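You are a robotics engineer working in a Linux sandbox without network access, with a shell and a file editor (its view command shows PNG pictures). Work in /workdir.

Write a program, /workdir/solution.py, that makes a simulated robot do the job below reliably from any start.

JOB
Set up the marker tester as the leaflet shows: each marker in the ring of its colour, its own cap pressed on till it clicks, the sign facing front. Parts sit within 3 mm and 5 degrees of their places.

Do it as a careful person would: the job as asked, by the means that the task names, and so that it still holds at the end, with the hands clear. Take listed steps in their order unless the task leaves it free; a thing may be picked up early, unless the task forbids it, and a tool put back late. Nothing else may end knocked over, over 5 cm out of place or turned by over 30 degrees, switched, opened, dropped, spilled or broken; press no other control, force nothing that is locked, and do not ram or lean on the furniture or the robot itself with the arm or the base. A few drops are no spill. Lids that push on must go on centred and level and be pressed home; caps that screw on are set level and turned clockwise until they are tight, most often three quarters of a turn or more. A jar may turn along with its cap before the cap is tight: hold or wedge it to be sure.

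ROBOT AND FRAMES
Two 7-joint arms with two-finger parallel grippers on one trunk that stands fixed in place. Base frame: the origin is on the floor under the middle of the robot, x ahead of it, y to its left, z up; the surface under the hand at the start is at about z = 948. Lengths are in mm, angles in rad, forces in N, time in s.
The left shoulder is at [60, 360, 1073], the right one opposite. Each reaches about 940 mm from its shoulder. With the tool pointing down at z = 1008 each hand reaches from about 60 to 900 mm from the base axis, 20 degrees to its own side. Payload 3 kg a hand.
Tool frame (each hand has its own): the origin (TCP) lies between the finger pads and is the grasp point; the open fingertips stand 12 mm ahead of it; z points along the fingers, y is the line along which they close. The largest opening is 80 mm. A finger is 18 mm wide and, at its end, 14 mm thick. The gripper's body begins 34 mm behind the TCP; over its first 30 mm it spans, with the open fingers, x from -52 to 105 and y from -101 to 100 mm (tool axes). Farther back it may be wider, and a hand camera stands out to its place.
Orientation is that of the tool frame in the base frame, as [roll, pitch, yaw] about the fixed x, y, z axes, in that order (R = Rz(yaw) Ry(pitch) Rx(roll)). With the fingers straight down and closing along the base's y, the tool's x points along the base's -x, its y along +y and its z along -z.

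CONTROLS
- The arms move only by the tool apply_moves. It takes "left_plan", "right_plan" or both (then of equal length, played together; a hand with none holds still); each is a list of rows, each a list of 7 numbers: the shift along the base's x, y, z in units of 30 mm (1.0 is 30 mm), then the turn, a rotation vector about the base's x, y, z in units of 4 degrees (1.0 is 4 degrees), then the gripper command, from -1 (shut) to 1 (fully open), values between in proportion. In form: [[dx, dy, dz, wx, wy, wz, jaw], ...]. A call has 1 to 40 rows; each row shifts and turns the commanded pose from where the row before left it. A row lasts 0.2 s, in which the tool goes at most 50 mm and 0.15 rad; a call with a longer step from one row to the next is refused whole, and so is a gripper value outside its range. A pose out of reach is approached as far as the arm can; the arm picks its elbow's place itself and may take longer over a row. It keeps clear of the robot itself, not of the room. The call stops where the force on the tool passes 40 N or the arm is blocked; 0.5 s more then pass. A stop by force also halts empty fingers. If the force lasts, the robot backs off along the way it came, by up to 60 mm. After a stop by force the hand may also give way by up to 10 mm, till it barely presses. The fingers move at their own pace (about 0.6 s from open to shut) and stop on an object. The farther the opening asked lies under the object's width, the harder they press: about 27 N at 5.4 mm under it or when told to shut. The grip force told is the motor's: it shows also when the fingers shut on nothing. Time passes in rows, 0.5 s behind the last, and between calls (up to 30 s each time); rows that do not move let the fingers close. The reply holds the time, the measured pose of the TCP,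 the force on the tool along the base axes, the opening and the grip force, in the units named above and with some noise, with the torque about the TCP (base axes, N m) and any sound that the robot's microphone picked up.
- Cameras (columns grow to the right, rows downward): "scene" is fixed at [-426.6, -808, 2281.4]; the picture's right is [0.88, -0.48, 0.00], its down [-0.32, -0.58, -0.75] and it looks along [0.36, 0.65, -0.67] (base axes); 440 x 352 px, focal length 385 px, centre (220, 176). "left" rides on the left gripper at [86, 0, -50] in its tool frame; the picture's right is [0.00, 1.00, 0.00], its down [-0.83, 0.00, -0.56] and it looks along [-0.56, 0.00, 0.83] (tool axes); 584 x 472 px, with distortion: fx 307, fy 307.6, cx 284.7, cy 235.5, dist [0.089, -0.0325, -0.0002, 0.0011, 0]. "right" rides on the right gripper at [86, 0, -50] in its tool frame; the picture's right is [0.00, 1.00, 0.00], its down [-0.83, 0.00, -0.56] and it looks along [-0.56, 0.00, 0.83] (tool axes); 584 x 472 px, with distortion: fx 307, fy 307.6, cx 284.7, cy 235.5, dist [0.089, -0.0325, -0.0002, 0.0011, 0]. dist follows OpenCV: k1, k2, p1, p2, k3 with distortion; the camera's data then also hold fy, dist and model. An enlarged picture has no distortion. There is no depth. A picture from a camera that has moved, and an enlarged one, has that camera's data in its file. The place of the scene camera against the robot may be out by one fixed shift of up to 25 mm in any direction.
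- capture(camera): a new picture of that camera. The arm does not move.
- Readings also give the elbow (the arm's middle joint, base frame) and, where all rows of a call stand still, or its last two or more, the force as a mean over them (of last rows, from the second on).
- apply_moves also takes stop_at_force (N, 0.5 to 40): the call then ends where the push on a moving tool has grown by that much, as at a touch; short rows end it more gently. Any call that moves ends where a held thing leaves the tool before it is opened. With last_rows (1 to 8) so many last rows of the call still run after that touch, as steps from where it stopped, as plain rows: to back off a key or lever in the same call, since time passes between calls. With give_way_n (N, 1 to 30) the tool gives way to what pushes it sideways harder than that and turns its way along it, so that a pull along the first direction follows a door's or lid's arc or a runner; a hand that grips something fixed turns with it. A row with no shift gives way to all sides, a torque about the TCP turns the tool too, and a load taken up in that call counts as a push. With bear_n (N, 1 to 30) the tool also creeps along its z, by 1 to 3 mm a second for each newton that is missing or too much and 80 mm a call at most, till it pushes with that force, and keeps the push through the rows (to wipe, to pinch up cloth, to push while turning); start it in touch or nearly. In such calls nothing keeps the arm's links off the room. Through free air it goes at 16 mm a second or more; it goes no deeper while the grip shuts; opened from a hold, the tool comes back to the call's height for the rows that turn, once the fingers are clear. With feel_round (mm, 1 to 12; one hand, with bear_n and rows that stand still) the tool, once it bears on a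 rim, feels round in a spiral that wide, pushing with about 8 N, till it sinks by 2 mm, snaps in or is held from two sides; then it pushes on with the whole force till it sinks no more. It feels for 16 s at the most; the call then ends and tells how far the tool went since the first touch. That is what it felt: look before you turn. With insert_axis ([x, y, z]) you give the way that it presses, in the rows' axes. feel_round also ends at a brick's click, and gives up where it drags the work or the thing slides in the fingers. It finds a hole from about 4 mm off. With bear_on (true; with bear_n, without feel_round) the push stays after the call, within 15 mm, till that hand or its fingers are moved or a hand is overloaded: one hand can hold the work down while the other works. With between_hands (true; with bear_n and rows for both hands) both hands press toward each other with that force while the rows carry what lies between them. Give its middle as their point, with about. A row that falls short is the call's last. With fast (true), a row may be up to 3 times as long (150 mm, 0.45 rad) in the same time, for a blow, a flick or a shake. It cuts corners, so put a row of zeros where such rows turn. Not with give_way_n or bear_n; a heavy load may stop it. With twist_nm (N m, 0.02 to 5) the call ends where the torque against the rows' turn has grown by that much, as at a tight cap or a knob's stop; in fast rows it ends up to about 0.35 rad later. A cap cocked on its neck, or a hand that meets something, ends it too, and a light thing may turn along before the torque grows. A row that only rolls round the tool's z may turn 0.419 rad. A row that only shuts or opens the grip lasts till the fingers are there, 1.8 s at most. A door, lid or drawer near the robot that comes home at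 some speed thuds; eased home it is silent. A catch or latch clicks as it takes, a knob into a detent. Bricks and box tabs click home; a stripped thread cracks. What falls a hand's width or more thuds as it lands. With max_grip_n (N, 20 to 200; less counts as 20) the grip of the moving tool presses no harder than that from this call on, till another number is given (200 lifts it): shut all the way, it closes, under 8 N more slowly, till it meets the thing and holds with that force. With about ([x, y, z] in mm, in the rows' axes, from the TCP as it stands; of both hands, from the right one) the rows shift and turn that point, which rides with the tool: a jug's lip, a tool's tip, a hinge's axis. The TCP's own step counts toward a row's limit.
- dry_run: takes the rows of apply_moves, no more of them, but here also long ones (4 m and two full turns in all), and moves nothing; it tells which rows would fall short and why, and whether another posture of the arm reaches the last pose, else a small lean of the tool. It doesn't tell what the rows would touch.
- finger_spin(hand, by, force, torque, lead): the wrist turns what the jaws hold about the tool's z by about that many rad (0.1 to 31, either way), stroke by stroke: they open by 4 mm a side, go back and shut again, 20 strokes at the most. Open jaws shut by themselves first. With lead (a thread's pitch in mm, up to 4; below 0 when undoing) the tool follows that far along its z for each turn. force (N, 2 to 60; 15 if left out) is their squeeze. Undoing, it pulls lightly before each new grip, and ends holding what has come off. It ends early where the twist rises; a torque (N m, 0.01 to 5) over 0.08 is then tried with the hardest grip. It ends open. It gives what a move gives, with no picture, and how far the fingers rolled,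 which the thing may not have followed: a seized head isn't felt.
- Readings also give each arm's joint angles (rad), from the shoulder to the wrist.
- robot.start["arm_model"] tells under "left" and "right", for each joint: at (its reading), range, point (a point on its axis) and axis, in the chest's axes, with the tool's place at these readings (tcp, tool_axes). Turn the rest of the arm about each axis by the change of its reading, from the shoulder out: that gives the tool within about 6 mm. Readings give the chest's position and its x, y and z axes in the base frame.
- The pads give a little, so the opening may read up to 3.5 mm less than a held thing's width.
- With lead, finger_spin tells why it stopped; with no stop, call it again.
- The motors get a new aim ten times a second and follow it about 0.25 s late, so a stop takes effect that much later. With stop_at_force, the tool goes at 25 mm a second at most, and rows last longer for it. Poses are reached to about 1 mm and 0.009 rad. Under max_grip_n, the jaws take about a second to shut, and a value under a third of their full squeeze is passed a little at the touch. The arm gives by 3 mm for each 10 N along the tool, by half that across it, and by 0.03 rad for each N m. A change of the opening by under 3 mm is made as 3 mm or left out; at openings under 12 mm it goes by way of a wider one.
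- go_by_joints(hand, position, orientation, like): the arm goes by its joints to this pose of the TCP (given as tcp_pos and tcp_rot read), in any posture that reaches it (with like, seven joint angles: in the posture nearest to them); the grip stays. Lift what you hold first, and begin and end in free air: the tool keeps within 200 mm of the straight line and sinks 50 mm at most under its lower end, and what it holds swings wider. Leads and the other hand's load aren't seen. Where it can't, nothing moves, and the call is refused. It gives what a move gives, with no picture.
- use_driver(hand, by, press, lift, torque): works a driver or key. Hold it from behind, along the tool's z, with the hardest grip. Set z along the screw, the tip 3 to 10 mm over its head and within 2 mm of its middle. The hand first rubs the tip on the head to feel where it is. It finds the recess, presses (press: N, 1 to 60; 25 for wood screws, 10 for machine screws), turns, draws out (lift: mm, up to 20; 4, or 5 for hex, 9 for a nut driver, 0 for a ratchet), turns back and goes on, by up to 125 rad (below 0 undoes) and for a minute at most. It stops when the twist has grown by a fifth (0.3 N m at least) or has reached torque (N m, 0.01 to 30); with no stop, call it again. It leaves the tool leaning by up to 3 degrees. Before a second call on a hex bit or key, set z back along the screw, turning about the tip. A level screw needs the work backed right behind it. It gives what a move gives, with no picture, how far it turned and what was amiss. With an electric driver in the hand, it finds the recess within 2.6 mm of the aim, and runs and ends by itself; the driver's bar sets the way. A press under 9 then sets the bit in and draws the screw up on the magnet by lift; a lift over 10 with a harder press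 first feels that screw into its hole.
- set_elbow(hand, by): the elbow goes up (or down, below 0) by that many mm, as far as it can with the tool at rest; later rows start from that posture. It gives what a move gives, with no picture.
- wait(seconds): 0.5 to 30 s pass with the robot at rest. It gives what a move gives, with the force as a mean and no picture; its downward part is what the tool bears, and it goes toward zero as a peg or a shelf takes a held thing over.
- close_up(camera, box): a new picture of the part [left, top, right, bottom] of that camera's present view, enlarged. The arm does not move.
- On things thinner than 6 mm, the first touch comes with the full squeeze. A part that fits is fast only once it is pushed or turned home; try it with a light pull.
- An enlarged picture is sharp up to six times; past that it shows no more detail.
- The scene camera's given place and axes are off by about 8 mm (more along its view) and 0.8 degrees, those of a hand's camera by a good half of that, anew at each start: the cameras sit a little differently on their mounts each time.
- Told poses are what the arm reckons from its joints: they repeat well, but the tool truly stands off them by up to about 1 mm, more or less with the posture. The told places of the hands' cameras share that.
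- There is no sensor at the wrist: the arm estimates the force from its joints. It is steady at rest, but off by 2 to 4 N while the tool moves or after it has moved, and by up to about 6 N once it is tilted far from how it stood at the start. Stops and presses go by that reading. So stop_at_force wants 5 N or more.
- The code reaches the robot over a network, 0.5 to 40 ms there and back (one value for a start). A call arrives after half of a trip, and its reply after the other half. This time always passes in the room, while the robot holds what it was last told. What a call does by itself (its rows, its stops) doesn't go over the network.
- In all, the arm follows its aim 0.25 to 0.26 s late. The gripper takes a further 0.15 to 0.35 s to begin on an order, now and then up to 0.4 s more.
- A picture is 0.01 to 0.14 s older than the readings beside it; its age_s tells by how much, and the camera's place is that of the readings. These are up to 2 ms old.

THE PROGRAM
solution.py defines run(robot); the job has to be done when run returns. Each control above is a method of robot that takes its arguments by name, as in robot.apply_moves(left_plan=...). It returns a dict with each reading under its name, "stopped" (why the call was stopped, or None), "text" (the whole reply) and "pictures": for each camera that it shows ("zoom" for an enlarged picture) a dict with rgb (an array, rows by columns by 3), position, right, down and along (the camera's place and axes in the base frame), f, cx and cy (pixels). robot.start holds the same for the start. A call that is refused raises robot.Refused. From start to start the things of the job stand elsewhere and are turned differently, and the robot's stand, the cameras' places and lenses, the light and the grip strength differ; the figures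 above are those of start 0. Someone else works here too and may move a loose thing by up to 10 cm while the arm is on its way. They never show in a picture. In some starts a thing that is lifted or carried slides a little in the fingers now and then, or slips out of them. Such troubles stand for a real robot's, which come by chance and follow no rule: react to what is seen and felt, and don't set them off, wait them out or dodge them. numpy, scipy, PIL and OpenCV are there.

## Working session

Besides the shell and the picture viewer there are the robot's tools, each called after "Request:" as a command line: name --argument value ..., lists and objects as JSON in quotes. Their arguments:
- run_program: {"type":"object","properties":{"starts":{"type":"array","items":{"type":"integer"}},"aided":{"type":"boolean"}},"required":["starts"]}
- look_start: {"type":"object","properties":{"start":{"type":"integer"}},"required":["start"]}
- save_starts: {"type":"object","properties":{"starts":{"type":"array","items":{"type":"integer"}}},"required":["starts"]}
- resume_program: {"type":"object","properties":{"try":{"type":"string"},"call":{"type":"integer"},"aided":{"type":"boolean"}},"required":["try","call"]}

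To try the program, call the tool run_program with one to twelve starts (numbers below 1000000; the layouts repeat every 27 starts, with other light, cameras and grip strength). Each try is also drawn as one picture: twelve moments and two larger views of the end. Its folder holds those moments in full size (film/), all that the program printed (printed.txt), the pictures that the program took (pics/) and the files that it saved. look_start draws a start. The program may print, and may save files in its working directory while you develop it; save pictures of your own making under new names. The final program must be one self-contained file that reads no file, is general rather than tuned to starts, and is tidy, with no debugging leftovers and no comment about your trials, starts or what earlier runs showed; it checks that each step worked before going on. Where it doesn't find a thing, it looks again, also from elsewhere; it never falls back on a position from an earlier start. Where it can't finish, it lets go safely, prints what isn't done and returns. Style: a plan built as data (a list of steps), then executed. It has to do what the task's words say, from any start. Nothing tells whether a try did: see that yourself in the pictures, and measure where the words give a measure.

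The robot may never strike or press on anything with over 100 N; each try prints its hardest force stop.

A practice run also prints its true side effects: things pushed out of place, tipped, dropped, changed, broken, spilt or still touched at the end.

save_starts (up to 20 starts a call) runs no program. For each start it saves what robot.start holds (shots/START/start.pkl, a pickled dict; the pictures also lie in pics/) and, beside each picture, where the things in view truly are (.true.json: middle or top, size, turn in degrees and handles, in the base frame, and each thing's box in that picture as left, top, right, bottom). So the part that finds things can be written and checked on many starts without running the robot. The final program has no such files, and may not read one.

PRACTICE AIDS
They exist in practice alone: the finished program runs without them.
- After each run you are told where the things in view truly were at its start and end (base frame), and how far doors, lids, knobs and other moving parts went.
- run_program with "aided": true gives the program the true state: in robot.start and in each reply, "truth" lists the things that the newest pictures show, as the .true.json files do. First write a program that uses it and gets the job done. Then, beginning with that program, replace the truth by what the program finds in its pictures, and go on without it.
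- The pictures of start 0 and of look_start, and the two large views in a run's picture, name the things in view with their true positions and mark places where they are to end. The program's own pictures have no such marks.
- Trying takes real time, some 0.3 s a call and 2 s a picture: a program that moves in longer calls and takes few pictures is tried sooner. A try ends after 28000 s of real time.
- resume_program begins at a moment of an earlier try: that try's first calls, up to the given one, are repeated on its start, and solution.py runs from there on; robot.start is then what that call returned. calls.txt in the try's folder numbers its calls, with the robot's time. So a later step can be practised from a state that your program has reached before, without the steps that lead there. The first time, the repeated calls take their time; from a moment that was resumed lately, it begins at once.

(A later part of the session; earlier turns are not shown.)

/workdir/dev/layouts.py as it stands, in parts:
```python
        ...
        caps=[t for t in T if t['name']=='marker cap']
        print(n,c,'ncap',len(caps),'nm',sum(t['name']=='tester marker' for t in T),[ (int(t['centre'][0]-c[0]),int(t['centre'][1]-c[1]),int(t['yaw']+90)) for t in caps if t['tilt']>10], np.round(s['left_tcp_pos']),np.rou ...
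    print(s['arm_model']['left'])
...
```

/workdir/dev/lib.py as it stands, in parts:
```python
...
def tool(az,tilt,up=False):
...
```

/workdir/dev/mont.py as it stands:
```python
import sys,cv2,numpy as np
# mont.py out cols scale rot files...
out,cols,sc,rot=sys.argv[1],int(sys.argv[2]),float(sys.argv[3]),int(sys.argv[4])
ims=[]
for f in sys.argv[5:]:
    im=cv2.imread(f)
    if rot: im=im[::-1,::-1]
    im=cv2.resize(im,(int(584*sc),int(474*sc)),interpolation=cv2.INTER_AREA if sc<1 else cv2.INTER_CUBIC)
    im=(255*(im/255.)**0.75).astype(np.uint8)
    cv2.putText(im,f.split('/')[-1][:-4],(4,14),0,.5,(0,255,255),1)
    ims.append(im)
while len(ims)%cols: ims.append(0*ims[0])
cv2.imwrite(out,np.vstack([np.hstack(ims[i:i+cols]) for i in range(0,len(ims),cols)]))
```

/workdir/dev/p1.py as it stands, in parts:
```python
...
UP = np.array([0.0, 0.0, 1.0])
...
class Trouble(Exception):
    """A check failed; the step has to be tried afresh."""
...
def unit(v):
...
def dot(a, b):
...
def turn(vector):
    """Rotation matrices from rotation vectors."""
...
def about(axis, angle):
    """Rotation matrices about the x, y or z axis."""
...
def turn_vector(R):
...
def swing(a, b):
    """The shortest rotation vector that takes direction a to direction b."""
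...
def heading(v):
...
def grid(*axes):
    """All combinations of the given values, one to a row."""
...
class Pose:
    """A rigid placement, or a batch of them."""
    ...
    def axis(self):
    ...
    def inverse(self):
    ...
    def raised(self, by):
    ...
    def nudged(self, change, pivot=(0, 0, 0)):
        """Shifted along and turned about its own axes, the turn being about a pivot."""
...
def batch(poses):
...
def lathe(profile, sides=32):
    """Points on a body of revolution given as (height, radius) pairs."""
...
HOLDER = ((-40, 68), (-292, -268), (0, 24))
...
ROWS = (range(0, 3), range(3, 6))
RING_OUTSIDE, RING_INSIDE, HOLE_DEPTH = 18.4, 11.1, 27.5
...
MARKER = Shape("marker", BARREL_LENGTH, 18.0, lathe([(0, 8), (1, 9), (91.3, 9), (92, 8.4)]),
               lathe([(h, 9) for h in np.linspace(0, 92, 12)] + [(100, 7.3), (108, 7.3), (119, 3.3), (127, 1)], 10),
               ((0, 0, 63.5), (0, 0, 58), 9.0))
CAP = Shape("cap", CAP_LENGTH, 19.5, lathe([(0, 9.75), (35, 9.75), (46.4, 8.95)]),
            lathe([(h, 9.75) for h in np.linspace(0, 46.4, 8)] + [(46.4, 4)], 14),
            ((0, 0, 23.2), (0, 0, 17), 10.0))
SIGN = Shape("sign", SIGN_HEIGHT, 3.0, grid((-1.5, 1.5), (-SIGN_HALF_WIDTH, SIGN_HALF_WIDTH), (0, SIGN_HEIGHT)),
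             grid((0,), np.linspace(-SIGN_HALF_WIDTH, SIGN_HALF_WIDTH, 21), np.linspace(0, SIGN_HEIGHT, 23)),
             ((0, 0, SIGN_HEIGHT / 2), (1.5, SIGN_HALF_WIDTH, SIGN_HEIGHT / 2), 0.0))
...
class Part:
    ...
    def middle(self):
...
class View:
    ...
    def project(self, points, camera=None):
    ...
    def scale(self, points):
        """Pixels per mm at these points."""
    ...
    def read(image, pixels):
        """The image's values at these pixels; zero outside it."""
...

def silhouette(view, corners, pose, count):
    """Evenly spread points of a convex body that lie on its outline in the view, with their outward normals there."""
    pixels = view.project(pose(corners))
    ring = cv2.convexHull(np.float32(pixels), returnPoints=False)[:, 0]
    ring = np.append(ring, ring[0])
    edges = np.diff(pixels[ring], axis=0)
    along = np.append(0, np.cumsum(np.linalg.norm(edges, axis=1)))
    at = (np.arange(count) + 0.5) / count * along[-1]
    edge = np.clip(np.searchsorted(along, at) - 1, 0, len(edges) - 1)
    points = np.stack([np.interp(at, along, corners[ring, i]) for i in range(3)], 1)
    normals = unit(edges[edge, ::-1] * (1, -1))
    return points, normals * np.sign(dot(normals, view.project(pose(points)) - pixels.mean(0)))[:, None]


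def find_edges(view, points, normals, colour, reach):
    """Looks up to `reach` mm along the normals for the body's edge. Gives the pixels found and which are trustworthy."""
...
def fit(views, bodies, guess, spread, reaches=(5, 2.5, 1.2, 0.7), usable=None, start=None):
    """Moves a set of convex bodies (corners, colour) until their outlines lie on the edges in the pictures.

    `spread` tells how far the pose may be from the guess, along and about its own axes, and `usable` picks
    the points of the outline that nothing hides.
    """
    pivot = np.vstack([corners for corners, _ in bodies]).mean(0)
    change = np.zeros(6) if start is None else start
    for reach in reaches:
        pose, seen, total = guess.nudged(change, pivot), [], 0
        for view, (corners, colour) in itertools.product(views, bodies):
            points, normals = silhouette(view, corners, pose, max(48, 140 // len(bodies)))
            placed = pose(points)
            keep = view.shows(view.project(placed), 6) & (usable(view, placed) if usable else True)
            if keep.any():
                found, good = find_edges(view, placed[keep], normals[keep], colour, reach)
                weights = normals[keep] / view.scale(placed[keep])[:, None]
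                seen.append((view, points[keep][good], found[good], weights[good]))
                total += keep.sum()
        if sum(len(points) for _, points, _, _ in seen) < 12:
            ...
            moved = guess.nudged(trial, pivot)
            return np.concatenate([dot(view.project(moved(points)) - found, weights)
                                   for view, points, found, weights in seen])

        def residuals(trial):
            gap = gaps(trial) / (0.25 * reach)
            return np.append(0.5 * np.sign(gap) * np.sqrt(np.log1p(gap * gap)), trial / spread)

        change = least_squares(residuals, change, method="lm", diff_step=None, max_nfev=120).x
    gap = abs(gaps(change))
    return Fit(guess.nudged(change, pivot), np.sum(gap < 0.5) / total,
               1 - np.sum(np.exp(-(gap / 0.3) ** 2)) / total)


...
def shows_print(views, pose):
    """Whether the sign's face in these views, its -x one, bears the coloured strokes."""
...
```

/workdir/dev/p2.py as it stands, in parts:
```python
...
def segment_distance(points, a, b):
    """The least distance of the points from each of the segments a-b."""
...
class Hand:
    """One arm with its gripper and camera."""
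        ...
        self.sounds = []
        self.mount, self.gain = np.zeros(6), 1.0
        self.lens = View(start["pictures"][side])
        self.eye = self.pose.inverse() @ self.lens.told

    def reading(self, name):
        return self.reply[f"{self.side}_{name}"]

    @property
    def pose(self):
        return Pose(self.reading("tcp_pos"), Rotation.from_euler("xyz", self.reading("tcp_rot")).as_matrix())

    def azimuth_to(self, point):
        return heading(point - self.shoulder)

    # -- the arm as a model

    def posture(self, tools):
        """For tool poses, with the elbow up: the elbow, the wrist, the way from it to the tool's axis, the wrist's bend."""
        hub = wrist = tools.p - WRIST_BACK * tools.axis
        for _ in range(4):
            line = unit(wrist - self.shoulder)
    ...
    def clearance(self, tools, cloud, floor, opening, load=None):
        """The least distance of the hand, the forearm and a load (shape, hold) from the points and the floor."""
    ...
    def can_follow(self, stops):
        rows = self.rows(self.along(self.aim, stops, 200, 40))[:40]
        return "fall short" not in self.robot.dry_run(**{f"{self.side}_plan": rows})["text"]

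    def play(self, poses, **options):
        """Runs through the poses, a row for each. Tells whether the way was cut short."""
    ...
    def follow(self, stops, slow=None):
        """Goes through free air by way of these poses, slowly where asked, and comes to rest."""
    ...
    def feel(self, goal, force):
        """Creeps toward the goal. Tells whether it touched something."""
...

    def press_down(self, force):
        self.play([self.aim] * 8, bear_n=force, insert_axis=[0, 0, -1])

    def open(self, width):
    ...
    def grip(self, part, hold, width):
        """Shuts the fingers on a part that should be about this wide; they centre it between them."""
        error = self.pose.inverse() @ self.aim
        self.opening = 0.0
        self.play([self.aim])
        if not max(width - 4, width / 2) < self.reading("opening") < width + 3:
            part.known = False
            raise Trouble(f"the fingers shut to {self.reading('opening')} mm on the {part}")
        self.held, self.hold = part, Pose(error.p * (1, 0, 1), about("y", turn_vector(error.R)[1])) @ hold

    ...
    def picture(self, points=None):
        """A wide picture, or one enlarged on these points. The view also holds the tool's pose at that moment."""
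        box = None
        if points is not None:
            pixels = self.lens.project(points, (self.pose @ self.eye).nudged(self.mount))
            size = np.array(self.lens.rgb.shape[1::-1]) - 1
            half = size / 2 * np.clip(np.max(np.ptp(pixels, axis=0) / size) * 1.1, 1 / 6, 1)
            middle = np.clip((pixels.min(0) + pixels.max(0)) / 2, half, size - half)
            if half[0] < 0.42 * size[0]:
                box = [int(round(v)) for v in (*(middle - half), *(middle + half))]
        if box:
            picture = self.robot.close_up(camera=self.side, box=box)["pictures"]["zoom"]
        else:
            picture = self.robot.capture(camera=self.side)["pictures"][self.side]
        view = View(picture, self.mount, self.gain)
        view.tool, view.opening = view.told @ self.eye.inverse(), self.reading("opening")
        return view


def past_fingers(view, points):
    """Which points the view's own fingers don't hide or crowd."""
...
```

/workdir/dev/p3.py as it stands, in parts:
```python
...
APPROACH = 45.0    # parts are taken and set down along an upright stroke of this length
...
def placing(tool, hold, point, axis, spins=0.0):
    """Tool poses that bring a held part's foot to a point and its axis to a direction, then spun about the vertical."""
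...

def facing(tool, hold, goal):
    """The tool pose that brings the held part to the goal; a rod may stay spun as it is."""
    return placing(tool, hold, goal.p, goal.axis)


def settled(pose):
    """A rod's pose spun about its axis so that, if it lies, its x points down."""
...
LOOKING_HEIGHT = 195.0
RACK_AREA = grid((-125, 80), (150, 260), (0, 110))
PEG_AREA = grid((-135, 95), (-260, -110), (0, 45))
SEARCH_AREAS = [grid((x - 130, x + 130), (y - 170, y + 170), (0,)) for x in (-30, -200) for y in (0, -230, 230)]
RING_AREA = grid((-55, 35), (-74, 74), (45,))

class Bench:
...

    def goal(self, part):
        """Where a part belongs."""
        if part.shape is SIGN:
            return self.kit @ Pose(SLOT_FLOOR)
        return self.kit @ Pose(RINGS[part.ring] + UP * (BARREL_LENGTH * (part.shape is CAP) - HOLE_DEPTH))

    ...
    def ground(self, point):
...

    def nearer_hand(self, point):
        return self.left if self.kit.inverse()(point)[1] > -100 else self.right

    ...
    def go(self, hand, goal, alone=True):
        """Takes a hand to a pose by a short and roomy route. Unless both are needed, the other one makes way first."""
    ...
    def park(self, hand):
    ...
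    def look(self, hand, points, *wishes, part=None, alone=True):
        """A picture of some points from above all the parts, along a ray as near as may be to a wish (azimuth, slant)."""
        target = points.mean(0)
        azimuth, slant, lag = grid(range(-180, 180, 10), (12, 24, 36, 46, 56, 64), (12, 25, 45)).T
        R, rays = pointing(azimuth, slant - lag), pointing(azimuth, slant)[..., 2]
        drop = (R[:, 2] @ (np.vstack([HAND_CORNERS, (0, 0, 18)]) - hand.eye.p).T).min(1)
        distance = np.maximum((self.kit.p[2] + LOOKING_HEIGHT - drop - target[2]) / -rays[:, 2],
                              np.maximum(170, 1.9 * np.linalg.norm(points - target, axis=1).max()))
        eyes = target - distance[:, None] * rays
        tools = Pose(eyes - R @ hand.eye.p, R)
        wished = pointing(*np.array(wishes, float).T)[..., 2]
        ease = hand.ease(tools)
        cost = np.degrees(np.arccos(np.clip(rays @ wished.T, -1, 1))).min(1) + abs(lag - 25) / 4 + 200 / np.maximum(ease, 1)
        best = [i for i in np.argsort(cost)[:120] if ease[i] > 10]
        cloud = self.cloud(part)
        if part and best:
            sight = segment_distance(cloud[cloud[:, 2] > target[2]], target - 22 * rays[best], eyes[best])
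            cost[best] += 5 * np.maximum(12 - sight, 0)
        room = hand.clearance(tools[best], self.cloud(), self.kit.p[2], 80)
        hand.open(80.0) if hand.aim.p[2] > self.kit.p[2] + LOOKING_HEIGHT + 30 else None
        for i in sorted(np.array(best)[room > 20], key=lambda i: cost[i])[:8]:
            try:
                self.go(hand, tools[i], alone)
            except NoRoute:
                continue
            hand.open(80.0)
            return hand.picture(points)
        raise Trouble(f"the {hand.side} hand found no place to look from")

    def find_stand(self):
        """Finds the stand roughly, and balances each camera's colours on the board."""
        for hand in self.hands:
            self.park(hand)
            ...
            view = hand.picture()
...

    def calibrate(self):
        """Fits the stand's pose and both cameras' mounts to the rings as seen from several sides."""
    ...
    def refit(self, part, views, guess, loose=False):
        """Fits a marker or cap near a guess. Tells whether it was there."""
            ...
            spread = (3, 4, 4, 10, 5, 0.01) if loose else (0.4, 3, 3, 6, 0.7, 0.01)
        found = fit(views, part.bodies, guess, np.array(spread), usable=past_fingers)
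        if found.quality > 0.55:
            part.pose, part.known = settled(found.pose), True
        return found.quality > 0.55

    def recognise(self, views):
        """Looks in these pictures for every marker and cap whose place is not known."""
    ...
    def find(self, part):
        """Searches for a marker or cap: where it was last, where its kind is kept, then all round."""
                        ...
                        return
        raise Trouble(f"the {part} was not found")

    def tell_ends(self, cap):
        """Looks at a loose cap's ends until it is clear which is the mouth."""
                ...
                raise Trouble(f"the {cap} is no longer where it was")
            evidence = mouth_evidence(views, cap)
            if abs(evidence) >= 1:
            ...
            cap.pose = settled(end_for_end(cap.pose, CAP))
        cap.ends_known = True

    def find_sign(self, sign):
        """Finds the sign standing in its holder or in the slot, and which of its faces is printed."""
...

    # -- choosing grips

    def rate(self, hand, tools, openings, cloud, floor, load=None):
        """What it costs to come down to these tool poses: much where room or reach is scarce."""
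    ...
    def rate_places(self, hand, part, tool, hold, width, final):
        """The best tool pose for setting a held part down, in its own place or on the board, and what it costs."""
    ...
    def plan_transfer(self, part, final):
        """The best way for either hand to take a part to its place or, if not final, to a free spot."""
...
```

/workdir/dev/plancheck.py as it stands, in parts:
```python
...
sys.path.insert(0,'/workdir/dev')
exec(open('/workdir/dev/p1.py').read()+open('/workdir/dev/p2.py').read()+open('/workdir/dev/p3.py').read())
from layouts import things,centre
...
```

```bash
cd /workdir; python3 - <<'E'
s=open('dev/p3.py').read()
s=s.replace('''        hand.open(80.0) if hand.aim.p[2] > self.kit.p[2] + LOOKING_HEIGHT + 30 else None
''','')
s=s.replace('''        found = fit(views, part.bodies, guess, np.array(spread), usable=past_fingers)
        if found.quality > 0.55:
            part.pose, part.known = settled(found.pose), True
        return found.quality > 0.55
''','''        found = fit(views, part.bodies, guess, np.array(spread), usable=self.in_sight(part))
        if found.quality < 0.55:
            return False
        part.pose, part.known = settled(found.pose), True
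        rest = self.ground(part.middle) + part.shape.width / 2
        if abs(part.pose.axis[2]) < 0.07 and abs(part.middle[2] - rest) < 2:
            part.pose = settled(Pose(np.append(part.pose.p[:2], rest), turn(swing(UP, part.pose.axis * (1, 1, 0)))))
        return True
''')
s=s.replace('''    def nearer_hand(self, point):''','''    def in_sight(self, part):
        """A test for which points on a part are hidden neither by other things nor by the camera's own fingers."""
        cloud = self.cloud(part)

        def test(view, points):
            ends = points + 12 * unit(view.camera.p - points)
            gaps = segment_distance(cloud[cloud[:, 2] > points[:, 2].min()], ends, np.broadcast_to(view.camera.p, ends.shape))
            return (gaps > 4.5) & past_fingers(view, points)

        return test

    def nearer_hand(self, point):''')
s=s.replace('''        cap.ends_known = True

''','''        cap.ends_known = abs(evidence) >= 1

''')
a=s.index('    def find_sign(self'); b=s.index('    # -- choosing grips')
s=s[:a]+'''    def sight_sign(self, sign, hand, guess, wishes, loose, alone=True):
        """Fits the sign near a guess in pictures from two sides. Gives its pose, or None, and the pictures."""
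        views = [self.look(hand, guess(SIGN.outline), wish, alone=alone) for wish in wishes]
        spread, usable = np.array([2, 5, 4, 3, 2, 1]), self.in_sight(sign)
        best = fit(views, sign.bodies, guess, spread, (3, 1.5, 0.8), usable)
        for start in loose:
            if best.quality > 0.75:
                break
            best = max(best, fit(views, sign.bodies, guess, spread, (4, 2, 0.8), usable, np.array(start, float)),
                       key=lambda found: found.quality)
        return best.pose if best.quality > 0.5 else None, views

    def find_sign(self, sign):
        """Finds the sign standing in its holder or in the slot, and which of its faces is printed."""
        holder = self.kit @ Pose(np.mean(HOLDER, axis=1) * (1, 1, 0), about("z", -90))
        for seat, hand, wishes in ((holder, self.right, [(-65, 56), (-25, 56)]), (self.goal(sign), self.left, SLOT_VIEWS)):
            shifts = [(2.5 * lean, y, 0, 0, 1.6 * lean, 0) for y, lean in grid((0, -6, 6), (0, -1.5, 1.5))]
            pose, views = self.sight_sign(sign, hand, seat, wishes, shifts)
            if pose:
                sign.pose = pose if shows_print(views, pose) else pose @ Pose(R=about("z", 180))
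                sign.known = sign.ends_known = True
                return
        raise Trouble("the sign was not found")

'''+s[b:]
s=s.replace('''RING_AREA = grid''','''SLOT_VIEWS = [(-75, 56), (-25, 56)]
RING_AREA = grid''')
open('dev/p3.py','w').write(s)
s=open('dev/p1.py').read()
s=s.replace('''        pose, seen, total = guess.nudged(change, pivot), [], 0
''','''        pose, seen, total, count = guess.nudged(change, pivot), [], 0, max(48, 140 // len(bodies))
''').replace("silhouette(view, corners, pose, max(48, 140 // len(bodies)))","silhouette(view, corners, pose, count)")
s=s.replace('''    gap = abs(gaps(change))
''','''    gap, total = abs(gaps(change)), max(total, 0.4 * count * len(views) * len(bodies))
''').replace(', diff_step=None','')
open('dev/p1.py','w').write(s)
s=open('dev/p2.py').read()
s=s.replace('''        error = self.pose.inverse() @ self.aim
        self.opening = 0.0
        self.play([self.aim])
        if not max(width - 4, width / 2) < self.reading("opening") < width + 3:
            part.known = False
            raise Trouble(f"the fingers shut to {self.reading('opening')} mm on the {part}")
''','''        error, before = self.pose.inverse() @ self.aim, self.opening
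        self.open(0.0)
        gap = self.reading("opening")
        if not max(width - 4, width / 2) < gap < width + 3:
            self.open(before)
            part.known = False
            raise Trouble(f"the fingers shut to {gap} mm on the {part}")
''')
open('dev/p2.py','w').write(s)
E
cat > dev/p4.py <<'E'


# ---------------------------------------------------------------- handling

TOUCH = 8.0    # N


def surroundings(part, margin=8):
    """Points that frame a part in a picture."""
    return (part.pose(part.shape.outline)[:, None] + margin * grid(*3 * [(-1, 1)])).reshape(-1, 3)


def choose_transfer(bench, part):
    """Straight to the part's place if that is easy, else by way of a free spot. Also tells which it is."""
    direct = bench.plan_transfer(part, final=True)
    if part.shape is not SIGN and not (direct and direct.cost < 11):
        relay = bench.plan_transfer(part, final=False)
        if relay and (not direct or relay.cost + 6 < direct.cost):
            return relay, False
    if not direct:
        part.known = False
        raise Trouble(f"there is no room to take the {part}")
    return direct, True


def take(bench, part, transfer):
    """Comes down on a part, after a last look at it, and lifts it."""
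    hand, grip = transfer.hand, transfer.grip
    pick, opening = grip.tools[transfer.choice], grip.openings[transfer.choice]
    hand.open(min(opening, hand.opening))
    bench.go(hand, pick.raised(APPROACH))
    hand.open(opening)
    if part.shape is not SIGN:
        before = part.pose
        if not bench.refit(part, [hand.picture(surroundings(part))], before):
            part.known = False
            raise Trouble(f"the {part} is no longer where it was")
        pick = part.pose @ before.inverse() @ pick
        if hand.clearance(batch([pick]), bench.cloud(part), bench.ground(part.middle) - 50, opening)[0] < 0:
            raise Trouble(f"the {part} has shifted too close to something")
        hand.follow([pick.raised(APPROACH)])
    if hand.feel(pick, TOUCH) and hand.pose.p[2] > pick.p[2] + 2.5:
        part.known = False
        raise Trouble(f"the hand met something on its way down to the {part}")
    hand.follow([pick])
    hand.grip(part, grip.hold, grip.width)
    hand.follow([hand.aim.raised(APPROACH)])


def let_go(hand):
    part = hand.held
    hand.open(min(hand.reading("opening") + 13, 80))
    hand.follow([hand.aim.raised(APPROACH)])
    return part


def set_down(bench, hand, place):
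    bench.go(hand, place.raised(APPROACH))
    hand.feel(place.raised(-1.2), TOUCH)
    part = let_go(hand)
    part.pose = part.pose if part.shape is SIGN else settled(part.pose)


def sight_held_rod(bench, hand):
    """Measures in one picture how the rod sits in the fingers and where it has to go. Gives that goal."""
    part, goal = hand.held, bench.goal(hand.held)
    if part.shape is MARKER:
        seat = Part(MARKER, part.colour, pose=goal.raised(HOLE_DEPTH))
        bodies = [(lathe([(0, RING_OUTSIDE)], 64), part.colour)]
    else:
        seat = bench.parts[MARKER, part.ring]
        bodies = seat.bodies
    top = goal.raised(HOLE_DEPTH * (part.shape is MARKER))
    view = hand.picture(np.vstack([surroundings(part), top(grid((-25, 25), (-25, 25), (-20, 0)))]))
    guess, spread = view.tool @ hand.hold, np.array([2, 0.4, 4, 0.7, 3, 0.01])
    best = fit([view], part.bodies, guess, spread, (3, 1.5, 0.8, 0.5), past_fingers)
    for slide, tip in grid((0, -6, 6), (0, -8, 8, -16, 16)) if best.quality < 0.7 else ():
        start = guess.nudged(np.array([0, 0, slide, 0, tip, 0]), hand.hold.inverse().p)
        best = max(best, fit([view], part.bodies, start, 2 * spread, usable=past_fingers), key=lambda found: found.quality)
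    if best.quality < 0.45:
        raise Trouble(f"the {part} is not seen in the fingers")
    hand.hold = view.tool.inverse() @ best.pose
    found = fit([view], bodies, seat.pose, np.array([1.5, 1.5, 0.7, 0.7, 0.7, 0.01]), (4, 2, 1, 0.5), bench.in_sight(seat))
    if found.quality < 0.35:
        if part.shape is CAP:
            seat.known = seat.done = False
        raise Trouble(f"the place for the {part} is not where it was")
    return Pose((found.pose @ seat.pose.inverse() @ goal).p, goal.R)


def sight_held_sign(bench, hand):
    """Lets the other camera measure how the sign sits in the fingers."""
    other = bench.left if hand is bench.right else bench.right
    slides = [(0, y, z, tip, 0, 0) for y, z, tip in grid((0, -7, 7), (0, -7, 7), (0, -5, 5))]
    pose, _ = bench.sight_sign(hand.held, other, hand.pose @ hand.hold, SLOT_VIEWS, slides, alone=False)
    if not pose:
        raise Trouble("the sign is not seen in the fingers")
    hand.hold = hand.pose.inverse() @ pose


def insert(bench, hand, place):
    """Lowers the held part into its place, as deep as it goes under a light touch."""
    part = hand.held
    for attempt in range(4):
        bench.go(hand, place.raised(APPROACH), alone=not attempt)
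        if part.shape is SIGN:
            sight_held_sign(bench, hand)
            goal = bench.goal(part)
            place = goal @ hand.hold.inverse()
        else:
            goal = sight_held_rod(bench, hand)
            place = placing(hand.aim, hand.hold, goal.p, UP)
        if bench.rate(hand, batch([place]), part.shape.width + 12, bench.cloud(part), bench.kit.p[2])[0] == np.inf:
            place, cost = bench.rate_places(hand, part, hand.aim, hand.hold, part.shape.width, final=True)
            if cost == np.inf:
                break
            continue
        hand.follow([place.raised(APPROACH)])
        hand.sounds.clear()
        hand.feel(place.raised(-2), TOUCH)
        if hand.pose.p[2] - place.p[2] < (12 if part.shape is CAP else 5):
            return
        hand.follow([place.raised(APPROACH)])
    part.ends_known = part.shape is not CAP
    raise Trouble(f"the {part} did not go into its place")


def is_placed(bench, part):
    goal = bench.goal(part)
    offset = np.linalg.norm(part.middle - goal((0, 0, part.shape.length / 2)))
    return offset < 2.8 and np.linalg.norm(swing(part.pose.axis, UP)) < 4


def finish_rod(bench, hand):
    """Presses a cap home till it clicks, lets go, and looks whether the part stays in its place."""
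    part = hand.held
    clicked = part.shape is MARKER
    for force in (22, 30):
        if not (clicked := clicked or any("snap" in sound or "click" in sound for sound in hand.sounds)):
            hand.press_down(force)
    clicked = clicked or any("snap" in sound or "click" in sound for sound in hand.sounds)
    let_go(hand)
    part.pose = Pose(bench.goal(part).p, turn(swing(part.pose.axis, UP)) @ part.pose.R)
    if not bench.refit(part, [hand.picture(surroundings(part))], part.pose, loose=True):
        part.known = False
    if not (clicked and part.known and is_placed(bench, part)):
        raise Trouble(f"the {part} " + ("does not sit in its place" if clicked else "did not click"))


def finish_sign(bench, hand):
    """Lets go of the sign so that it stays upright in its slot, and looks whether it did."""
    sign, other = hand.held, bench.left if hand is bench.right else bench.right
    hand.follow([hand.aim.raised(1.0)])
    for _ in range(3):
        hand.open(SIGN.width + 3)
        hand.open(24.0)
        leans = [(2.5 * lean, 0, 0, 0, 1.6 * lean, 0) for lean in (-1.5, 1.5)]
        pose, _ = bench.sight_sign(sign, other, bench.goal(sign), SLOT_VIEWS, leans, alone=False)
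        sign.pose, sign.known = pose or sign.pose, bool(pose)
        if not pose or is_placed(bench, sign):
            break
    hand.follow([hand.aim.raised(APPROACH)])
    if not (sign.known and is_placed(bench, sign)):
        raise Trouble("the sign does not stand upright in its slot")


def put_in_place(bench, part):
    if part.shape is CAP and not bench.parts[MARKER, part.ring].done:
        raise Trouble(f"the {part} has no marker to go on")
    for _ in range(4):
        if not part.known:
            bench.find_sign(part) if part.shape is SIGN else bench.find(part)
        if not part.ends_known:
            bench.tell_ends(part)
        transfer, final = choose_transfer(bench, part)
        take(bench, part, transfer)
        if final:
            insert(bench, transfer.hand, transfer.place)
            (finish_sign if part.shape is SIGN else finish_rod)(bench, transfer.hand)
            part.done = True
            return
        set_down(bench, transfer.hand, transfer.place)
    raise Trouble(f"no good grip on the {part} was found")


def make_safe(bench):
    """Sets down whatever is still held and lifts the hands off the work."""
    for hand in bench.hands if bench.kit else ():
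        try:
            if hand.held and hand.held.shape is SIGN:
                set_down(bench, hand, bench.holder @ hand.hold.inverse())
            elif hand.held:
                place, cost = bench.rate_places(hand, hand.held, hand.aim, hand.hold, hand.reading("opening"), final=False)
                set_down(bench, hand, place)
            elif hand.clearance(batch([hand.aim]), bench.cloud(), bench.kit.p[2], hand.reading("opening"))[0] < 8:
                hand.follow([hand.aim.raised(25)])
        except Trouble as trouble:
            print("While making safe:", trouble)


# ---------------------------------------------------------------- the plan

def survey(bench):
    """Finds the stand, calibrates the cameras, and finds the loose parts."""
    bench.find_stand()
    bench.calibrate()
    bench.find_sign(bench.parts[SIGN, None])
    for hand, area in ((bench.left, RACK_AREA), (bench.right, PEG_AREA)):
        bench.recognise([bench.look(hand, bench.kit(area), wish) for wish in ((-50, 36), (15, 30))])


def place_all(bench, shape, rings):
    """Puts these parts in their places, the nearest first; one that gives trouble waits until the others are done."""
    parts = [bench.parts[shape, ring] for ring in rings]
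    for _ in range(5):
        for part in sorted(parts, key=lambda part: part.middle[0] if part.pose else np.inf):
            try:
                if not part.done:
                    put_in_place(bench, part)
            except Trouble as trouble:
                print("Trying again:", trouble)
                make_safe(bench)


def withdraw(bench):
    for hand in bench.hands:
        bench.park(hand)


PLAN = [(survey,),
        (place_all, MARKER, ROWS[0]), (place_all, CAP, ROWS[0]),
        (place_all, MARKER, ROWS[1]), (place_all, CAP, ROWS[1]),
        (place_all, SIGN, [None]),
        (withdraw,)]


def run(robot):
    bench = Bench(robot)
    for step, *details in PLAN:
        step(bench, *details)
    left = [str(part) for part in bench.parts.values() if not part.done]
    print("Not done: " + ", ".join(left) if left else "The marker tester is set up.")
E
python3 - <<'E'
s=open('/workdir/dev/p3.py').read()
s=s.replace('''        holder = self.kit @ Pose(np.mean(HOLDER, axis=1) * (1, 1, 0), about("z", -90))
        for seat, hand, wishes in ((holder,''','''        for seat, hand, wishes in ((self.holder,''')
s=s.replace('''    def goal(self, part):''','''    @property
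    def holder(self):
        """Where the sign stands in its holder."""
        return self.kit @ Pose(np.mean(HOLDER, axis=1) * (1, 1, 0), about("z", -90))

    def goal(self, part):''')
s=s.replace('''def facing(tool, hold, goal):
    """The tool pose that brings the held part to the goal; a rod may stay spun as it is."""
    return placing(tool, hold, goal.p, goal.axis)


''','')
open('/workdir/dev/p3.py','w').write(s)
E
cat > dev/dbg.py <<'E'


# ================================================================ DEV ONLY
import pickle as _pk, time as _tm, traceback as _tb, functools as _ft
np.set_printoptions(precision=1, suppress=True, linewidth=200)
_S = dict(n=0, f=0, truth=[], t0=_tm.time(), bench=None, quiet=0)
def _log(*a):
    b = _S['bench']; t = max(h.reply['time'] for h in b.hands) if b else 0
    print('[%5.0f %4.0f]' % (t, _tm.time() - _S['t0']), *a, flush=True)
def _near(p, name):
    c = [t for t in _S['truth'] if name in t['name'] and 'centre' in t and (name != 'marker' or t['name'] == 'tester marker')]
    if not c: return ''
    t = min(c, key=lambda t: np.linalg.norm(np.array(t['centre']) - p))
    return 'err %s (tilt %s yaw %s)' % (p - np.array(t['centre']), t['tilt'], t['yaw'] + 90)
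def _pp(part):
    if not part.pose: return f'{part}: none'
    mid = part.pose((0, 0, 63.5)) if part.shape is MARKER else part.middle
    return '%s at %s tilt %.1f head %.0f %s' % (part, mid, np.degrees(np.arccos(np.clip(part.pose.axis[2], -1, 1))), heading(part.pose.axis), _near(mid, part.shape.name))
class _Robot:
    def __init__(s, r): s.r = r; s.start = r.start; s.Refused = r.Refused; s.n = 0
    def __getattr__(s, k):
        def call(**kw):
            r = getattr(s.r, k)(**kw); s.n += 1
            if k in ('capture', 'close_up') and r.get('truth'): _S['truth'] = r['truth']
            if r.get('heard'): _log('   heard', r['heard'], 'call', s.n)
            if r.get('stopped'): _log('   stopped:', r['stopped'][:110], 'call', s.n)
            if k == 'dry_run' and 'fall short' in r['text']: _log('   dry:', r['text'][:200])
            return r
        return call
_pic = Hand.picture
def _picture(self, points=None):
    v = _pic(self, points); _S['n'] += 1; v.n = _S['n']
    _pk.dump(dict(picture=v.picture, mount=self.mount, gain=self.gain, tool=(v.tool.p, v.tool.R), opening=v.opening, side=self.side, truth=_S['truth']), open('v%03d.pkl' % v.n, 'wb'))
    return v
Hand.picture = _picture
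_fit = fit
def fit(views, bodies, guess, spread, reaches=(5, 2.5, 1.2, 0.7), usable=None, start=None):
    r = _fit(views, bodies, guess, spread, reaches, usable, start); _S['f'] += 1
    ims = []
    for v in views:
        im = np.ascontiguousarray(np.clip(v.rgb * 1.4, 0, 255).astype(np.uint8)[:, :, ::-1])
        for corners, colour in bodies:
            pts, nrm = silhouette(v, corners, r.pose, max(48, 140 // len(bodies)))
            P = r.pose(pts); px = v.project(P); keep = usable(v, P) if usable else np.ones(len(P), bool)
            found, good = find_edges(v, P, nrm, colour, reaches[-1])
            gap = abs(dot(px - found, nrm) / v.scale(P))
            for q, k, g, d in zip(px, keep, good, gap):
                if abs(q).max() < 5000: cv2.circle(im, tuple(np.rint(q * 16).astype(int)), 18, (255, 0, 255) if not k else (0, 255, 0) if g and d < .5 else (0, 0, 255), -1, cv2.LINE_AA, 4)
        cv2.putText(im, 'f%d v%d %s q%.2f' % (_S['f'], getattr(v, 'n', 0), bodies[0][1], r.quality), (4, 16), 0, .55, (0, 255, 255), 1)
        ims.append(cv2.resize(im, (584, 472)))
    cv2.imwrite('f%03d.jpg' % _S['f'], np.hstack(ims))
    d = guess.inverse() @ r.pose
    _log('      fit f%d v%s %s q%.2f m%.2f shift %s turn %s' % (_S['f'], [getattr(v, 'n', 0) for v in views], bodies[0][1], r.quality, r.misfit, d.p, turn_vector(d.R)))
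    return r
def _wrap(owner, name, after=None, before=None):
    f = owner[name] if isinstance(owner, dict) else getattr(owner, name)
    @_ft.wraps(f)
    def g(*a, **k):
        if before: _log(name, before(*a, **k))
        r = f(*a, **k)
        if after: _log('  ', name, '->', after(r, *a, **k))
        return r
    owner.__setitem__(name, g) if isinstance(owner, dict) else setattr(owner, name, g)
def _tp(T): return '%s az %.0f tilt %.0f' % (T.p, heading(-T.R[:, 0]), np.degrees(np.arcsin(-T.R[2, 0])))
_G = globals()
_wrap(Bench, 'calibrate', lambda r, b: 'kit %s yaw %.2f L %s R %s gains %s %s %s' % (b.kit.p, heading(b.kit.R[:, 0]), np.round(b.left.mount, 2).tolist(), np.round(b.right.mount, 2).tolist(), np.round(b.left.gain, 2).tolist(), np.round(b.right.gain, 2).tolist(), [b.parts[CAP, i].colour for i in range(6)]))
_wrap(Bench, 'find_stand', lambda r, b: (b.kit.p, heading(b.kit.R[:, 0])))
_wrap(Bench, 'refit', lambda r, b, part, *a, **k: (r, _pp(part)))
_wrap(Bench, 'find', lambda r, b, part: _pp(part), lambda b, part: str(part))
_wrap(Bench, 'find_sign', lambda r, b, part: _pp(part) + ' faces %.0f' % heading(-part.pose.R[:, 0]))
_wrap(Bench, 'tell_ends', lambda r, b, part: (part.ends_known, _pp(part)))
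_wrap(Bench, 'sight_sign', lambda r, b, s, *a, **k: _pp(Part(SIGN, pose=r[0])))
_wrap(Bench, 'look', lambda r, b, h, *a, **k: 'v%d %s %s elbow %s' % (r.n, h.side, _tp(h.aim), h.reading('elbow')))
_wrap(_G, 'mouth_evidence', lambda r, *a: round(r, 2))
_wrap(_G, 'choose_transfer', lambda r, b, part: '%s final=%s %s cost %.1f open %.0f pick %s place %s' % (part, r[1], r[0].hand.side, r[0].cost, r[0].grip.openings[r[0].choice], _tp(r[0].grip.tools[r[0].choice]), _tp(r[0].place)))
_wrap(Hand, 'grip', lambda r, h, *a: 'opening %s at %s aim %s elbow %s call %d' % (h.reading('opening'), h.pose.p, h.aim.p, h.reading('elbow'), h.robot.n))
_wrap(Hand, 'feel', lambda r, h, goal, f: 'touched=%s off %s F %s' % (r, h.pose.p - goal.p, h.reading('contact_force')))
_wrap(Hand, 'press_down', lambda r, h, f: 'at %s F %s' % (h.pose.p, h.reading('contact_force')))
_wrap(_G, 'sight_held_rod', lambda r, b, h: 'goal off %s elbow %s' % (r.p - b.goal(h.held).p, h.reading('elbow')))
_wrap(_G, 'put_in_place', lambda r, b, part: 'DONE ' + _pp(part), lambda b, part: '%s call %d' % (part, b.left.robot.n))
_init = Bench.__init__
def _binit(self, robot):
    _init(self, robot); _S['bench'] = self
Bench.__init__ = _binit
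_run = run
def run(robot):
    try: _run(_Robot(robot))
    except Exception: print(_tb.format_exc()); raise
E
cat > dev/build.sh <<'E'
cd /workdir; cat dev/p1.py dev/p2.py dev/p3.py dev/p4.py > solution.py
[ "$1" = final ] || cat dev/dbg.py >> solution.py
python3 -c "import ast;ast.parse(open('/workdir/solution.py').read())" && wc -l solution.py
E
sh dev/build.sh
```

```text
1442 solution.py
```

Request:
run_program --starts '[0]' --aided true

```text
start 0: the program ran to its end; ended at 2795 s after 1945 calls; force stops 0; side effects: none; picture: runs/010_start0/film.png
truly, at the start (base frame, mm): tester marker middle [790.0, 235.0, 1022.0], turned -90.0 degrees; tester marker middle [720.0, 235.0, 1022.0], turned -90.0 degrees; tester marker middle [790.0, 295.0, 1022.0], turned -90.0 degrees; tester marker middle [650.0, 235.0, 1022.0], turned -90.0 degrees; tester marker middle [720.0, 295.0, 1022.0], turned -90.0 degrees; tester marker middle [650.0, 295.0, 1022.0], turned -90.0 degrees; marker sign middle [755.0, -221.0, 1046.0], turned 180.0 degrees; marker cap middle [773.0, -155.0, 969.0], turned 0.0 degrees; marker cap middle [638.0, -114.0, 969.0], turned -88.0 degrees; marker cap middle [720.0, -95.0, 982.0], turned -90.0 degrees; marker cap middle [790.0, -95.0, 982.0], turned -90.0 degrees; marker cap middle [650.0, -155.0, 982.0], turned -90.0 degrees; marker cap middle [720.0, -155.0, 982.0], turned -90.0 degrees; kitchen scale tare button middle [619.0, 530.0, 967.0], slid to -0.0 (shut 0.0, open 2.0); marker kit board middle [725.0, 60.0, 965.0], turned -90.0 degrees; wooden marker stand middle [741.0, 60.0, 986.0], turned -90.0 degrees
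truly, at the end (base frame, mm): tester marker middle [790.0, 235.0, 1022.0], turned -90.0 degrees; tester marker middle [720.0, 235.0, 1022.0], turned -90.0 degrees; tester marker middle [790.0, 295.0, 1022.0], turned -90.0 degrees; tester marker middle [650.0, 235.0, 1022.0], turned -90.0 degrees; tester marker middle [720.0, 295.0, 1022.0], turned -90.0 degrees; tester marker middle [650.0, 295.0, 1022.0], turned -90.0 degrees; marker sign middle [793.0, 60.0, 1081.0], turned -90.0 degrees; marker cap middle [774.0, -155.0, 969.0], turned 0.0 degrees; marker cap middle [638.0, -116.0, 968.0], turned -88.0 degrees; marker cap middle [720.0, -95.0, 982.0], turned -90.0 degrees; marker cap middle [790.0, -95.0, 982.0], turned -90.0 degrees; marker cap middle [650.0, -155.0, 982.0], turned -90.0 degrees; marker cap middle [720.0, -155.0, 982.0], turned -90.0 degrees
truly, parts that move: kitchen scale tare button slides from 0 (shut) to 2 (open) mm: -0 at the start, -0 to -0 on the way, -0 at the end
 cap has no marker to go on
[ 2741 5018] put_in_place orange cap call 1911
Trying again: the orange cap has no marker to go on
[ 2741 5018] put_in_place green cap call 1911
Trying again: the green cap has no marker to go on
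[ 2741 5018] put_in_place red cap call 1911
Trying again: the red cap has no marker to go on
[ 2741 5018] put_in_place orange cap call 1911
Trying again: the orange cap has no marker to go on
[ 2741 5018] put_in_place green cap call 1911
Trying again: the green cap has no marker to go on
[ 2741 5018] put_in_place red cap call 1911
Trying again: the red cap has no marker to go on
[ 2741 5018] put_in_place orange cap call 1911
Trying again: the orange cap has no marker to go on
[ 2741 5018] put_in_place green cap call 1911
Trying again: the green cap has no marker to go on
[ 2741 5018] put_in_place red cap call 1911
Trying again: the red cap has no marker to go on
[ 2741 5018] put_in_place sign call 1911
[ 2741 5018]    choose_transfer -> sign final=True right cost 8.2 open 24 pick [ 689.6 -219.5 1121.6] az -3 tilt 60 place [ 789.9   -5.5 1157.2] az 90 tilt 60
[ 2754 5035]    feel -> touched=False off [ 1.2 -0.7  0.8] F [2.4, -3.3, -1.9]
[ 2756 5039]    grip -> opening 3.1 at [ 689.6 -220.2 1122.9] aim [ 689.6 -219.5 1121.6] elbow [105.9, -43.0, 1137.0] call 1919
[ 2770 5084]    look -> v545 left [ 761.7  135.5 1252.7] az -70 tilt 31 elbow [307.0, 420.1, 1277.9]
[ 2772 5092]    look -> v546 left [ 712.9   85.9 1252.7] az -20 tilt 31 elbow [223.3, 382.9, 1354.7]
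[ 2772 5092]       fit f7037 v[545, 546] None q0.85 m0.34 shift [-0.2  0.9 -0.7] turn [-0.2 -0.1 -0.2]
[ 2772 5092]    sight_sign -> sign at [ 790.1   59.5 1126. ] tilt 0.2 head -42 err [ 0.1 -0.5  0. ] (tilt 0 yaw 0.0)
[ 2776 5103]    feel -> touched=False off [ 0.1 -0.2  1.6] F [3.7, -0.7, 3.3]
[ 2782 5119]    look -> v547 left [ 761.4  136.7 1207.6] az -70 tilt 31 elbow [306.0, 441.2, 1272.1]
[ 2785 5124]    look -> v548 left [ 718.6  100.1 1207.6] az -30 tilt 31 elbow [230.9, 407.1, 1347.1]
[ 2785 5124]       fit f7038 v[547, 548] None q0.85 m0.27 shift [-2.1  0.1  0.2] turn [0.  2.7 1. ]
[ 2785 5124]    sight_sign -> sign at [ 792.1   59.6 1081.8] tilt 2.7 head -1 err [-0.9 -0.4  0.8] (tilt 3 yaw 0.0)
[ 2786 5127]    put_in_place -> DONE sign at [ 792.1   59.6 1081.8] tilt 2.7 head -1 err [-0.9 -0.4  0.8] (tilt 3 yaw 0.0)
Not done: blue marker, purple marker, black marker, red marker, orange marker, green marker, blue cap, purple cap, black cap, red cap, orange cap, green cap
```

```bash
cd /workdir; head -90 runs/010_start0/printed.txt | cut -c1-210; du -sh runs/010_start0; df -h . | tail -1
```

```text
[    6   10]    find_stand -> (array([736.,  56., 959.]), np.float64(0.0))
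[    8   13]    look -> v2 left [ 571.3  104.4 1255.3] az -20 tilt 11 elbow [109.1, 328.9, 1394.0]
[    9   16]    look -> v3 left [ 679.1   72.4 1171.7] az -20 tilt 11 elbow [214.2, 301.2, 1355.2]
[    9   16]       fit f1 v[3] blue q0.97 m0.06 shift [-2.1  1.5  2.6] turn [-0.   0.3 -0.4]
[   12   21]    look -> v4 left [ 695.1  139.1 1170.8] az -70 tilt 21 elbow [208.8, 336.0, 1363.1]
[   12   21]       fit f2 v[4] blue q0.99 m0.04 shift [-0.6  1.8  1.8] turn [ 0.3  0.2 -0.4]
[   14   24]    look -> v5 left [ 731.7   50.4 1171.6] az -40 tilt 12 elbow [270.0, 283.9, 1312.2]
[   14   24]       fit f3 v[5] blue q0.96 m0.08 shift [-1.9  1.6  2.6] turn [ 0.2  0.4 -0.4]
[   17   28]    look -> v6 left [ 733.8   58.2 1171.6] az 20 tilt 12 elbow [269.0, 257.9, 1302.1]
[   17   29]       fit f4 v[6] blue q0.98 m0.04 shift [-0.9  0.1  2.4] turn [-0.3  0.3 -0.4]
[   19   32]    look -> v7 left [ 593.8    7.2 1169.4] az 20 tilt 31 elbow [144.1, 290.9, 1380.9]
[   19   32]       fit f5 v[7] blue q0.98 m0.05 shift [-1.7 -0.3  0.2] turn [-0.2  0.4 -0.4]
[   26   41]    look -> v8 right [ 580.   -16.7 1254.5] az 30 tilt 11 elbow [154.9, -304.0, 1379.9]
[   28   44]    look -> v9 right [ 680.4   29.8 1171.7] az 30 tilt 11 elbow [254.9, -262.0, 1316.1]
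[   28   44]       fit f6 v[9] blue q0.97 m0.07 shift [ 2.2  1.4 -2.2] turn [-0.  -0.3  0.3]
[   30   49]    look -> v10 right [ 635.3   72.1 1170.8] az -10 tilt 21 elbow [214.0, -244.0, 1336.0]
[   30   49]       fit f7 v[10] blue q0.98 m0.08 shift [ 2.2 -0.3 -1.3] turn [-0.2 -0.1  0.3]
[   33   53]    look -> v11 right [ 676.5   38.1 1171.7] az 20 tilt 11 elbow [254.9, -253.9, 1312.9]
[   33   53]       fit f8 v[11] blue q0.96 m0.08 shift [ 2.3  0.6 -2.5] turn [-0.1 -0.2  0.4]
[   35   57]    look -> v12 right [ 699.6   10.5 1171.7] az 60 tilt 11 elbow [276.1, -271.9, 1301.1]
[   35   57]       fit f9 v[12] blue q0.98 m0.07 shift [ 1.   1.6 -2.6] turn [ 0.1 -0.2  0.3]
[   37   61]    look -> v13 right [ 700.7  -86.9 1169.4] az 80 tilt 31 elbow [230.1, -342.9, 1351.1]
[   37   61]       fit f10 v[13] blue q0.98 m0.04 shift [-0.5  1.6 -0.2] turn [ 0.2 -0.3  0.2]
[   37   61]    calibrate -> kit [741.2  59.7 959.2] yaw -0.21 L [1.48, -0.04, 4.74, -0.41, 0.12, -0.06] R [1.47, -0.38, -5.09, 0.29, -0.16, 0.53] gains [1.25, 1.34, 1.44] [0.88, 0.86, 0.84] ['blue', 'purple', 
[   44   74]    look -> v14 right [ 712.1 -147.3 1171.1] az -60 tilt 31 elbow [234.0, -278.1, 1337.2]
[   47   79]    look -> v15 right [ 675.  -191.4 1171.1] az -20 tilt 31 elbow [142.9, -332.0, 1387.9]
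[   47   79]       fit f11 v[14, 15] None q0.69 m0.45 shift [-0.4  0.6 -0.1] turn [ 0.   0.9 -0.2]
[   47   79]       fit f12 v[14, 15] None q0.68 m0.45 shift [-0.5  0.6 -0.1] turn [ 0.   0.9 -0.2]
[   47   79]       fit f13 v[14, 15] None q0.75 m0.41 shift [-2.1  0.2 -0.6] turn [-0.1  1.  -1.2]
[   47   79]       fit f14 v[14, 15] None q0.69 m0.45 shift [-0.4  0.6 -0. ] turn [ 0.   0.9 -0.2]
[   47   79]       fit f15 v[14, 15] None q0.69 m0.44 shift [-0.5  0.5 -0. ] turn [-0.   0.9 -0.2]
[   47   79]       fit f16 v[14, 15] None q0.61 m0.47 shift [-0.4  0.7 -1. ] turn [ 0.1  0.8 -0.2]
[   47   80]       fit f17 v[14, 15] None q0.31 m0.76 shift [-0.6 -3.4 -1.4] turn [0.2 1.7 0.8]
[   47   80]       fit f18 v[14, 15] None q0.64 m0.54 shift [-2.5 -0.3 -0.2] turn [-0.8  1.6 -1.2]
[   47   80]       fit f19 v[14, 15] None q0.21 m0.88 shift [-0.1  0.5  0.1] turn [-2.4 -1.2 -0.9]
[   47   80]       fit f20 v[14, 15] None q0.71 m0.44 shift [-0.5  0.5 -0.1] turn [-0.   0.9 -0.2]
[   47   80]    sight_sign -> sign at [ 754.5 -219.8 1046. ] tilt 1.0 head -86 err [-0.5  1.2  0. ] (tilt 1 yaw 270.0)
[   47   80]    find_sign -> sign at [ 754.5 -219.8 1046. ] tilt 1.0 head -86 err [-0.5  1.2  0. ] (tilt 1 yaw 270.0) faces 89
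[   53   92]    look -> v16 left [ 688.2  301.  1179.3] az -50 tilt 11 elbow [182.0, 326.9, 1374.1]
[   56   98]    look -> v17 left [ 672.5  255.9 1179.3] az 10 tilt 11 elbow [161.0, 325.1, 1382.1]
[   56   98]       fit f21 v[16, 17] blue q0.32 m0.71 shift [-0.7 -2.2  0. ] turn [-0.2  0.2 -0. ]
[   56   98]    refit -> (False, 'blue marker: none')
[   56   98]       fit f22 v[16, 17] blue q0.08 m0.94 shift [-0.   0.1 -0.2] turn [ 0.1  0.  -0. ]
[   56   98]    refit -> (False, 'blue marker: none')
[   56   98]       fit f23 v[16, 17] blue q0.08 m0.93 shift [-0.  -6.6  0.5] turn [-10.4  -0.    0. ]
[   56   98]    refit -> (False, 'blue marker: none')
[   56   98]       fit f24 v[16, 17] blue q0.33 m0.71 shift [-0.7 -2.1  0. ] turn [-0.2  0.2 -0. ]
[   56   98]    refit -> (False, 'blue marker: none')
[   56   98]       fit f25 v[16, 17] blue q0.09 m0.94 shift [-4.5  0.3 -3.4] turn [ 0.3  3.1 -0. ]
[   56   98]    refit -> (False, 'blue marker: none')
[   56   98]       fit f26 v[16, 17] blue q0.09 m0.94 shift [-2.6 -7.1  0.7] turn [-11.9  -0.1   0. ]
[   56   98]    refit -> (False, 'blue marker: none')
[   56   99]       fit f27 v[16, 17] purple q0.27 m0.79 shift [1.8 2.3 0. ] turn [0.9 1.6 0. ]
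[   56   99]    refit -> (False, 'purple marker: none')
[   56   99]       fit f28 v[16, 17] purple q0.14 m0.90 shift [ 0.  -1.4  0. ] turn [-0.6 -0.   0. ]
[   56   99]    refit -> (False, 'purple marker: none')
[   56   99]       fit f29 v[16, 17] purple q0.07 m0.97 shift [0.1 3.9 0.1] turn [ 6.8 -0.   0. ]
[   56   99]    refit -> (False, 'purple marker: none')
[   56   99]       fit f30 v[16, 17] purple q0.27 m0.79 shift [ 1.3  2.6 -0. ] turn [ 1.1  2.2 -0. ]
[   56   99]    refit -> (False, 'purple marker: none')
[   56   99]       fit f31 v[16, 17] purple q0.14 m0.89 shift [ 2.6 -1.3  0.3] turn [-0.5 -1.6 -0. ]
[   56   99]    refit -> (False, 'purple marker: none')
[   56   99]       fit f32 v[16, 17] purple q0.09 m0.94 shift [3.9 3.6 0.3] turn [ 6.5 -3.2  0. ]
[   56   99]    refit -> (False, 'purple marker: none')
[   56   99]       fit f33 v[16, 17] orange q0.39 m0.71 shift [ 3.8 -2.3  0. ] turn [ 0.1  0.  -0. ]
[   56   99]    refit -> (False, 'orange marker: none')
[   56   99]       fit f34 v[16, 17] orange q0.11 m0.91 shift [-0.1 -0.6  0. ] turn [-2.1  0.  -0. ]
[   56   99]    refit -> (False, 'orange marker: none')
[   56   99]       fit f35 v[16, 17] orange q0.10 m0.93 shift [-0.1  5.7  0.3] turn [5.7 0.  0. ]
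[   56   99]    refit -> (False, 'orange marker: none')
[   56  100]       fit f36 v[16, 17] orange q0.38 m0.72 shift [ 3.8 -2.3 -0. ] turn [ 0.1  0.  -0. ]
[   56  100]    refit -> (False, 'orange marker: none')
[   56  100]       fit f37 v[16, 17] orange q0.14 m0.90 shift [-2.4 -0.7 -0. ] turn [-2.3  3.3 -0. ]
[   56  100]    refit -> (False, 'orange marker: none')
[   56  100]       fit f38 v[16, 17] orange q0.09 m0.94 shift [-0.4  5.7  0.4] turn [ 5.6  1.1 -0. ]
[   56  100]    refit -> (False, 'orange marker: none')
[   56  100]       fit f39 v[16, 17] green q0.35 m0.74 shift [3.7 0.1 0. ] turn [-0.3 -0.5  0. ]
[   56  100]    refit -> (False, 'green marker: none')
[   56  100]       fit f40 v[16, 17] green q0.14 m0.90 shift [-0.2  1.8 -3.3] turn [-0.3  0.1  0. ]
[   56  100]    refit -> (False, 'green marker: none')
[   56  100]       fit f41 v[16, 17] green q0.16 m0.89 shift [-0.   2.9  0.4] turn [ 1.5 -0.   0. ]
[   56  100]    refit -> (False, 'green marker: none')
[   56  100]       fit f42 v[16, 17] green q0.35 m0.72 shift [ 4.3 -0.2  0.1] turn [-0.4 -1.   0. ]
[   56  100]    refit -> (False, 'green marker: none')
[   56  100]       fit f43 v[16, 17] green q0.15 m0.89 shift [-4.8  1.9 -1. ] turn [-0.3  3.5  0. ]
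[   56  100]    refit -> (False, 'green marker: none')
[   56  101]       fit f44 v[16, 17] green q0.16 m0.89 shift [ 2.1  2.9 -0.2] turn [ 1.6 -1.8 -0. ]
[   56  101]    refit -> (False, 'green marker: none')
[   56  101]       fit f45 v[16, 17] blue q0.19 m0.87 shift [ 0.5 -4.6  0.3] turn [-1.  -0.3  0. ]
[   56  101]    refit -> (False, 'blue cap: none')
1.5G	runs/010_start0
/dev/vda        252G  3.0G   79G   4% /
```

```bash
cd /workdir/runs/010_start0; python3 ../../dev/mont.py /tmp/m.png 1 1 1 f021.jpg f033.jpg f013.jpg
```

```text
(no output)
```

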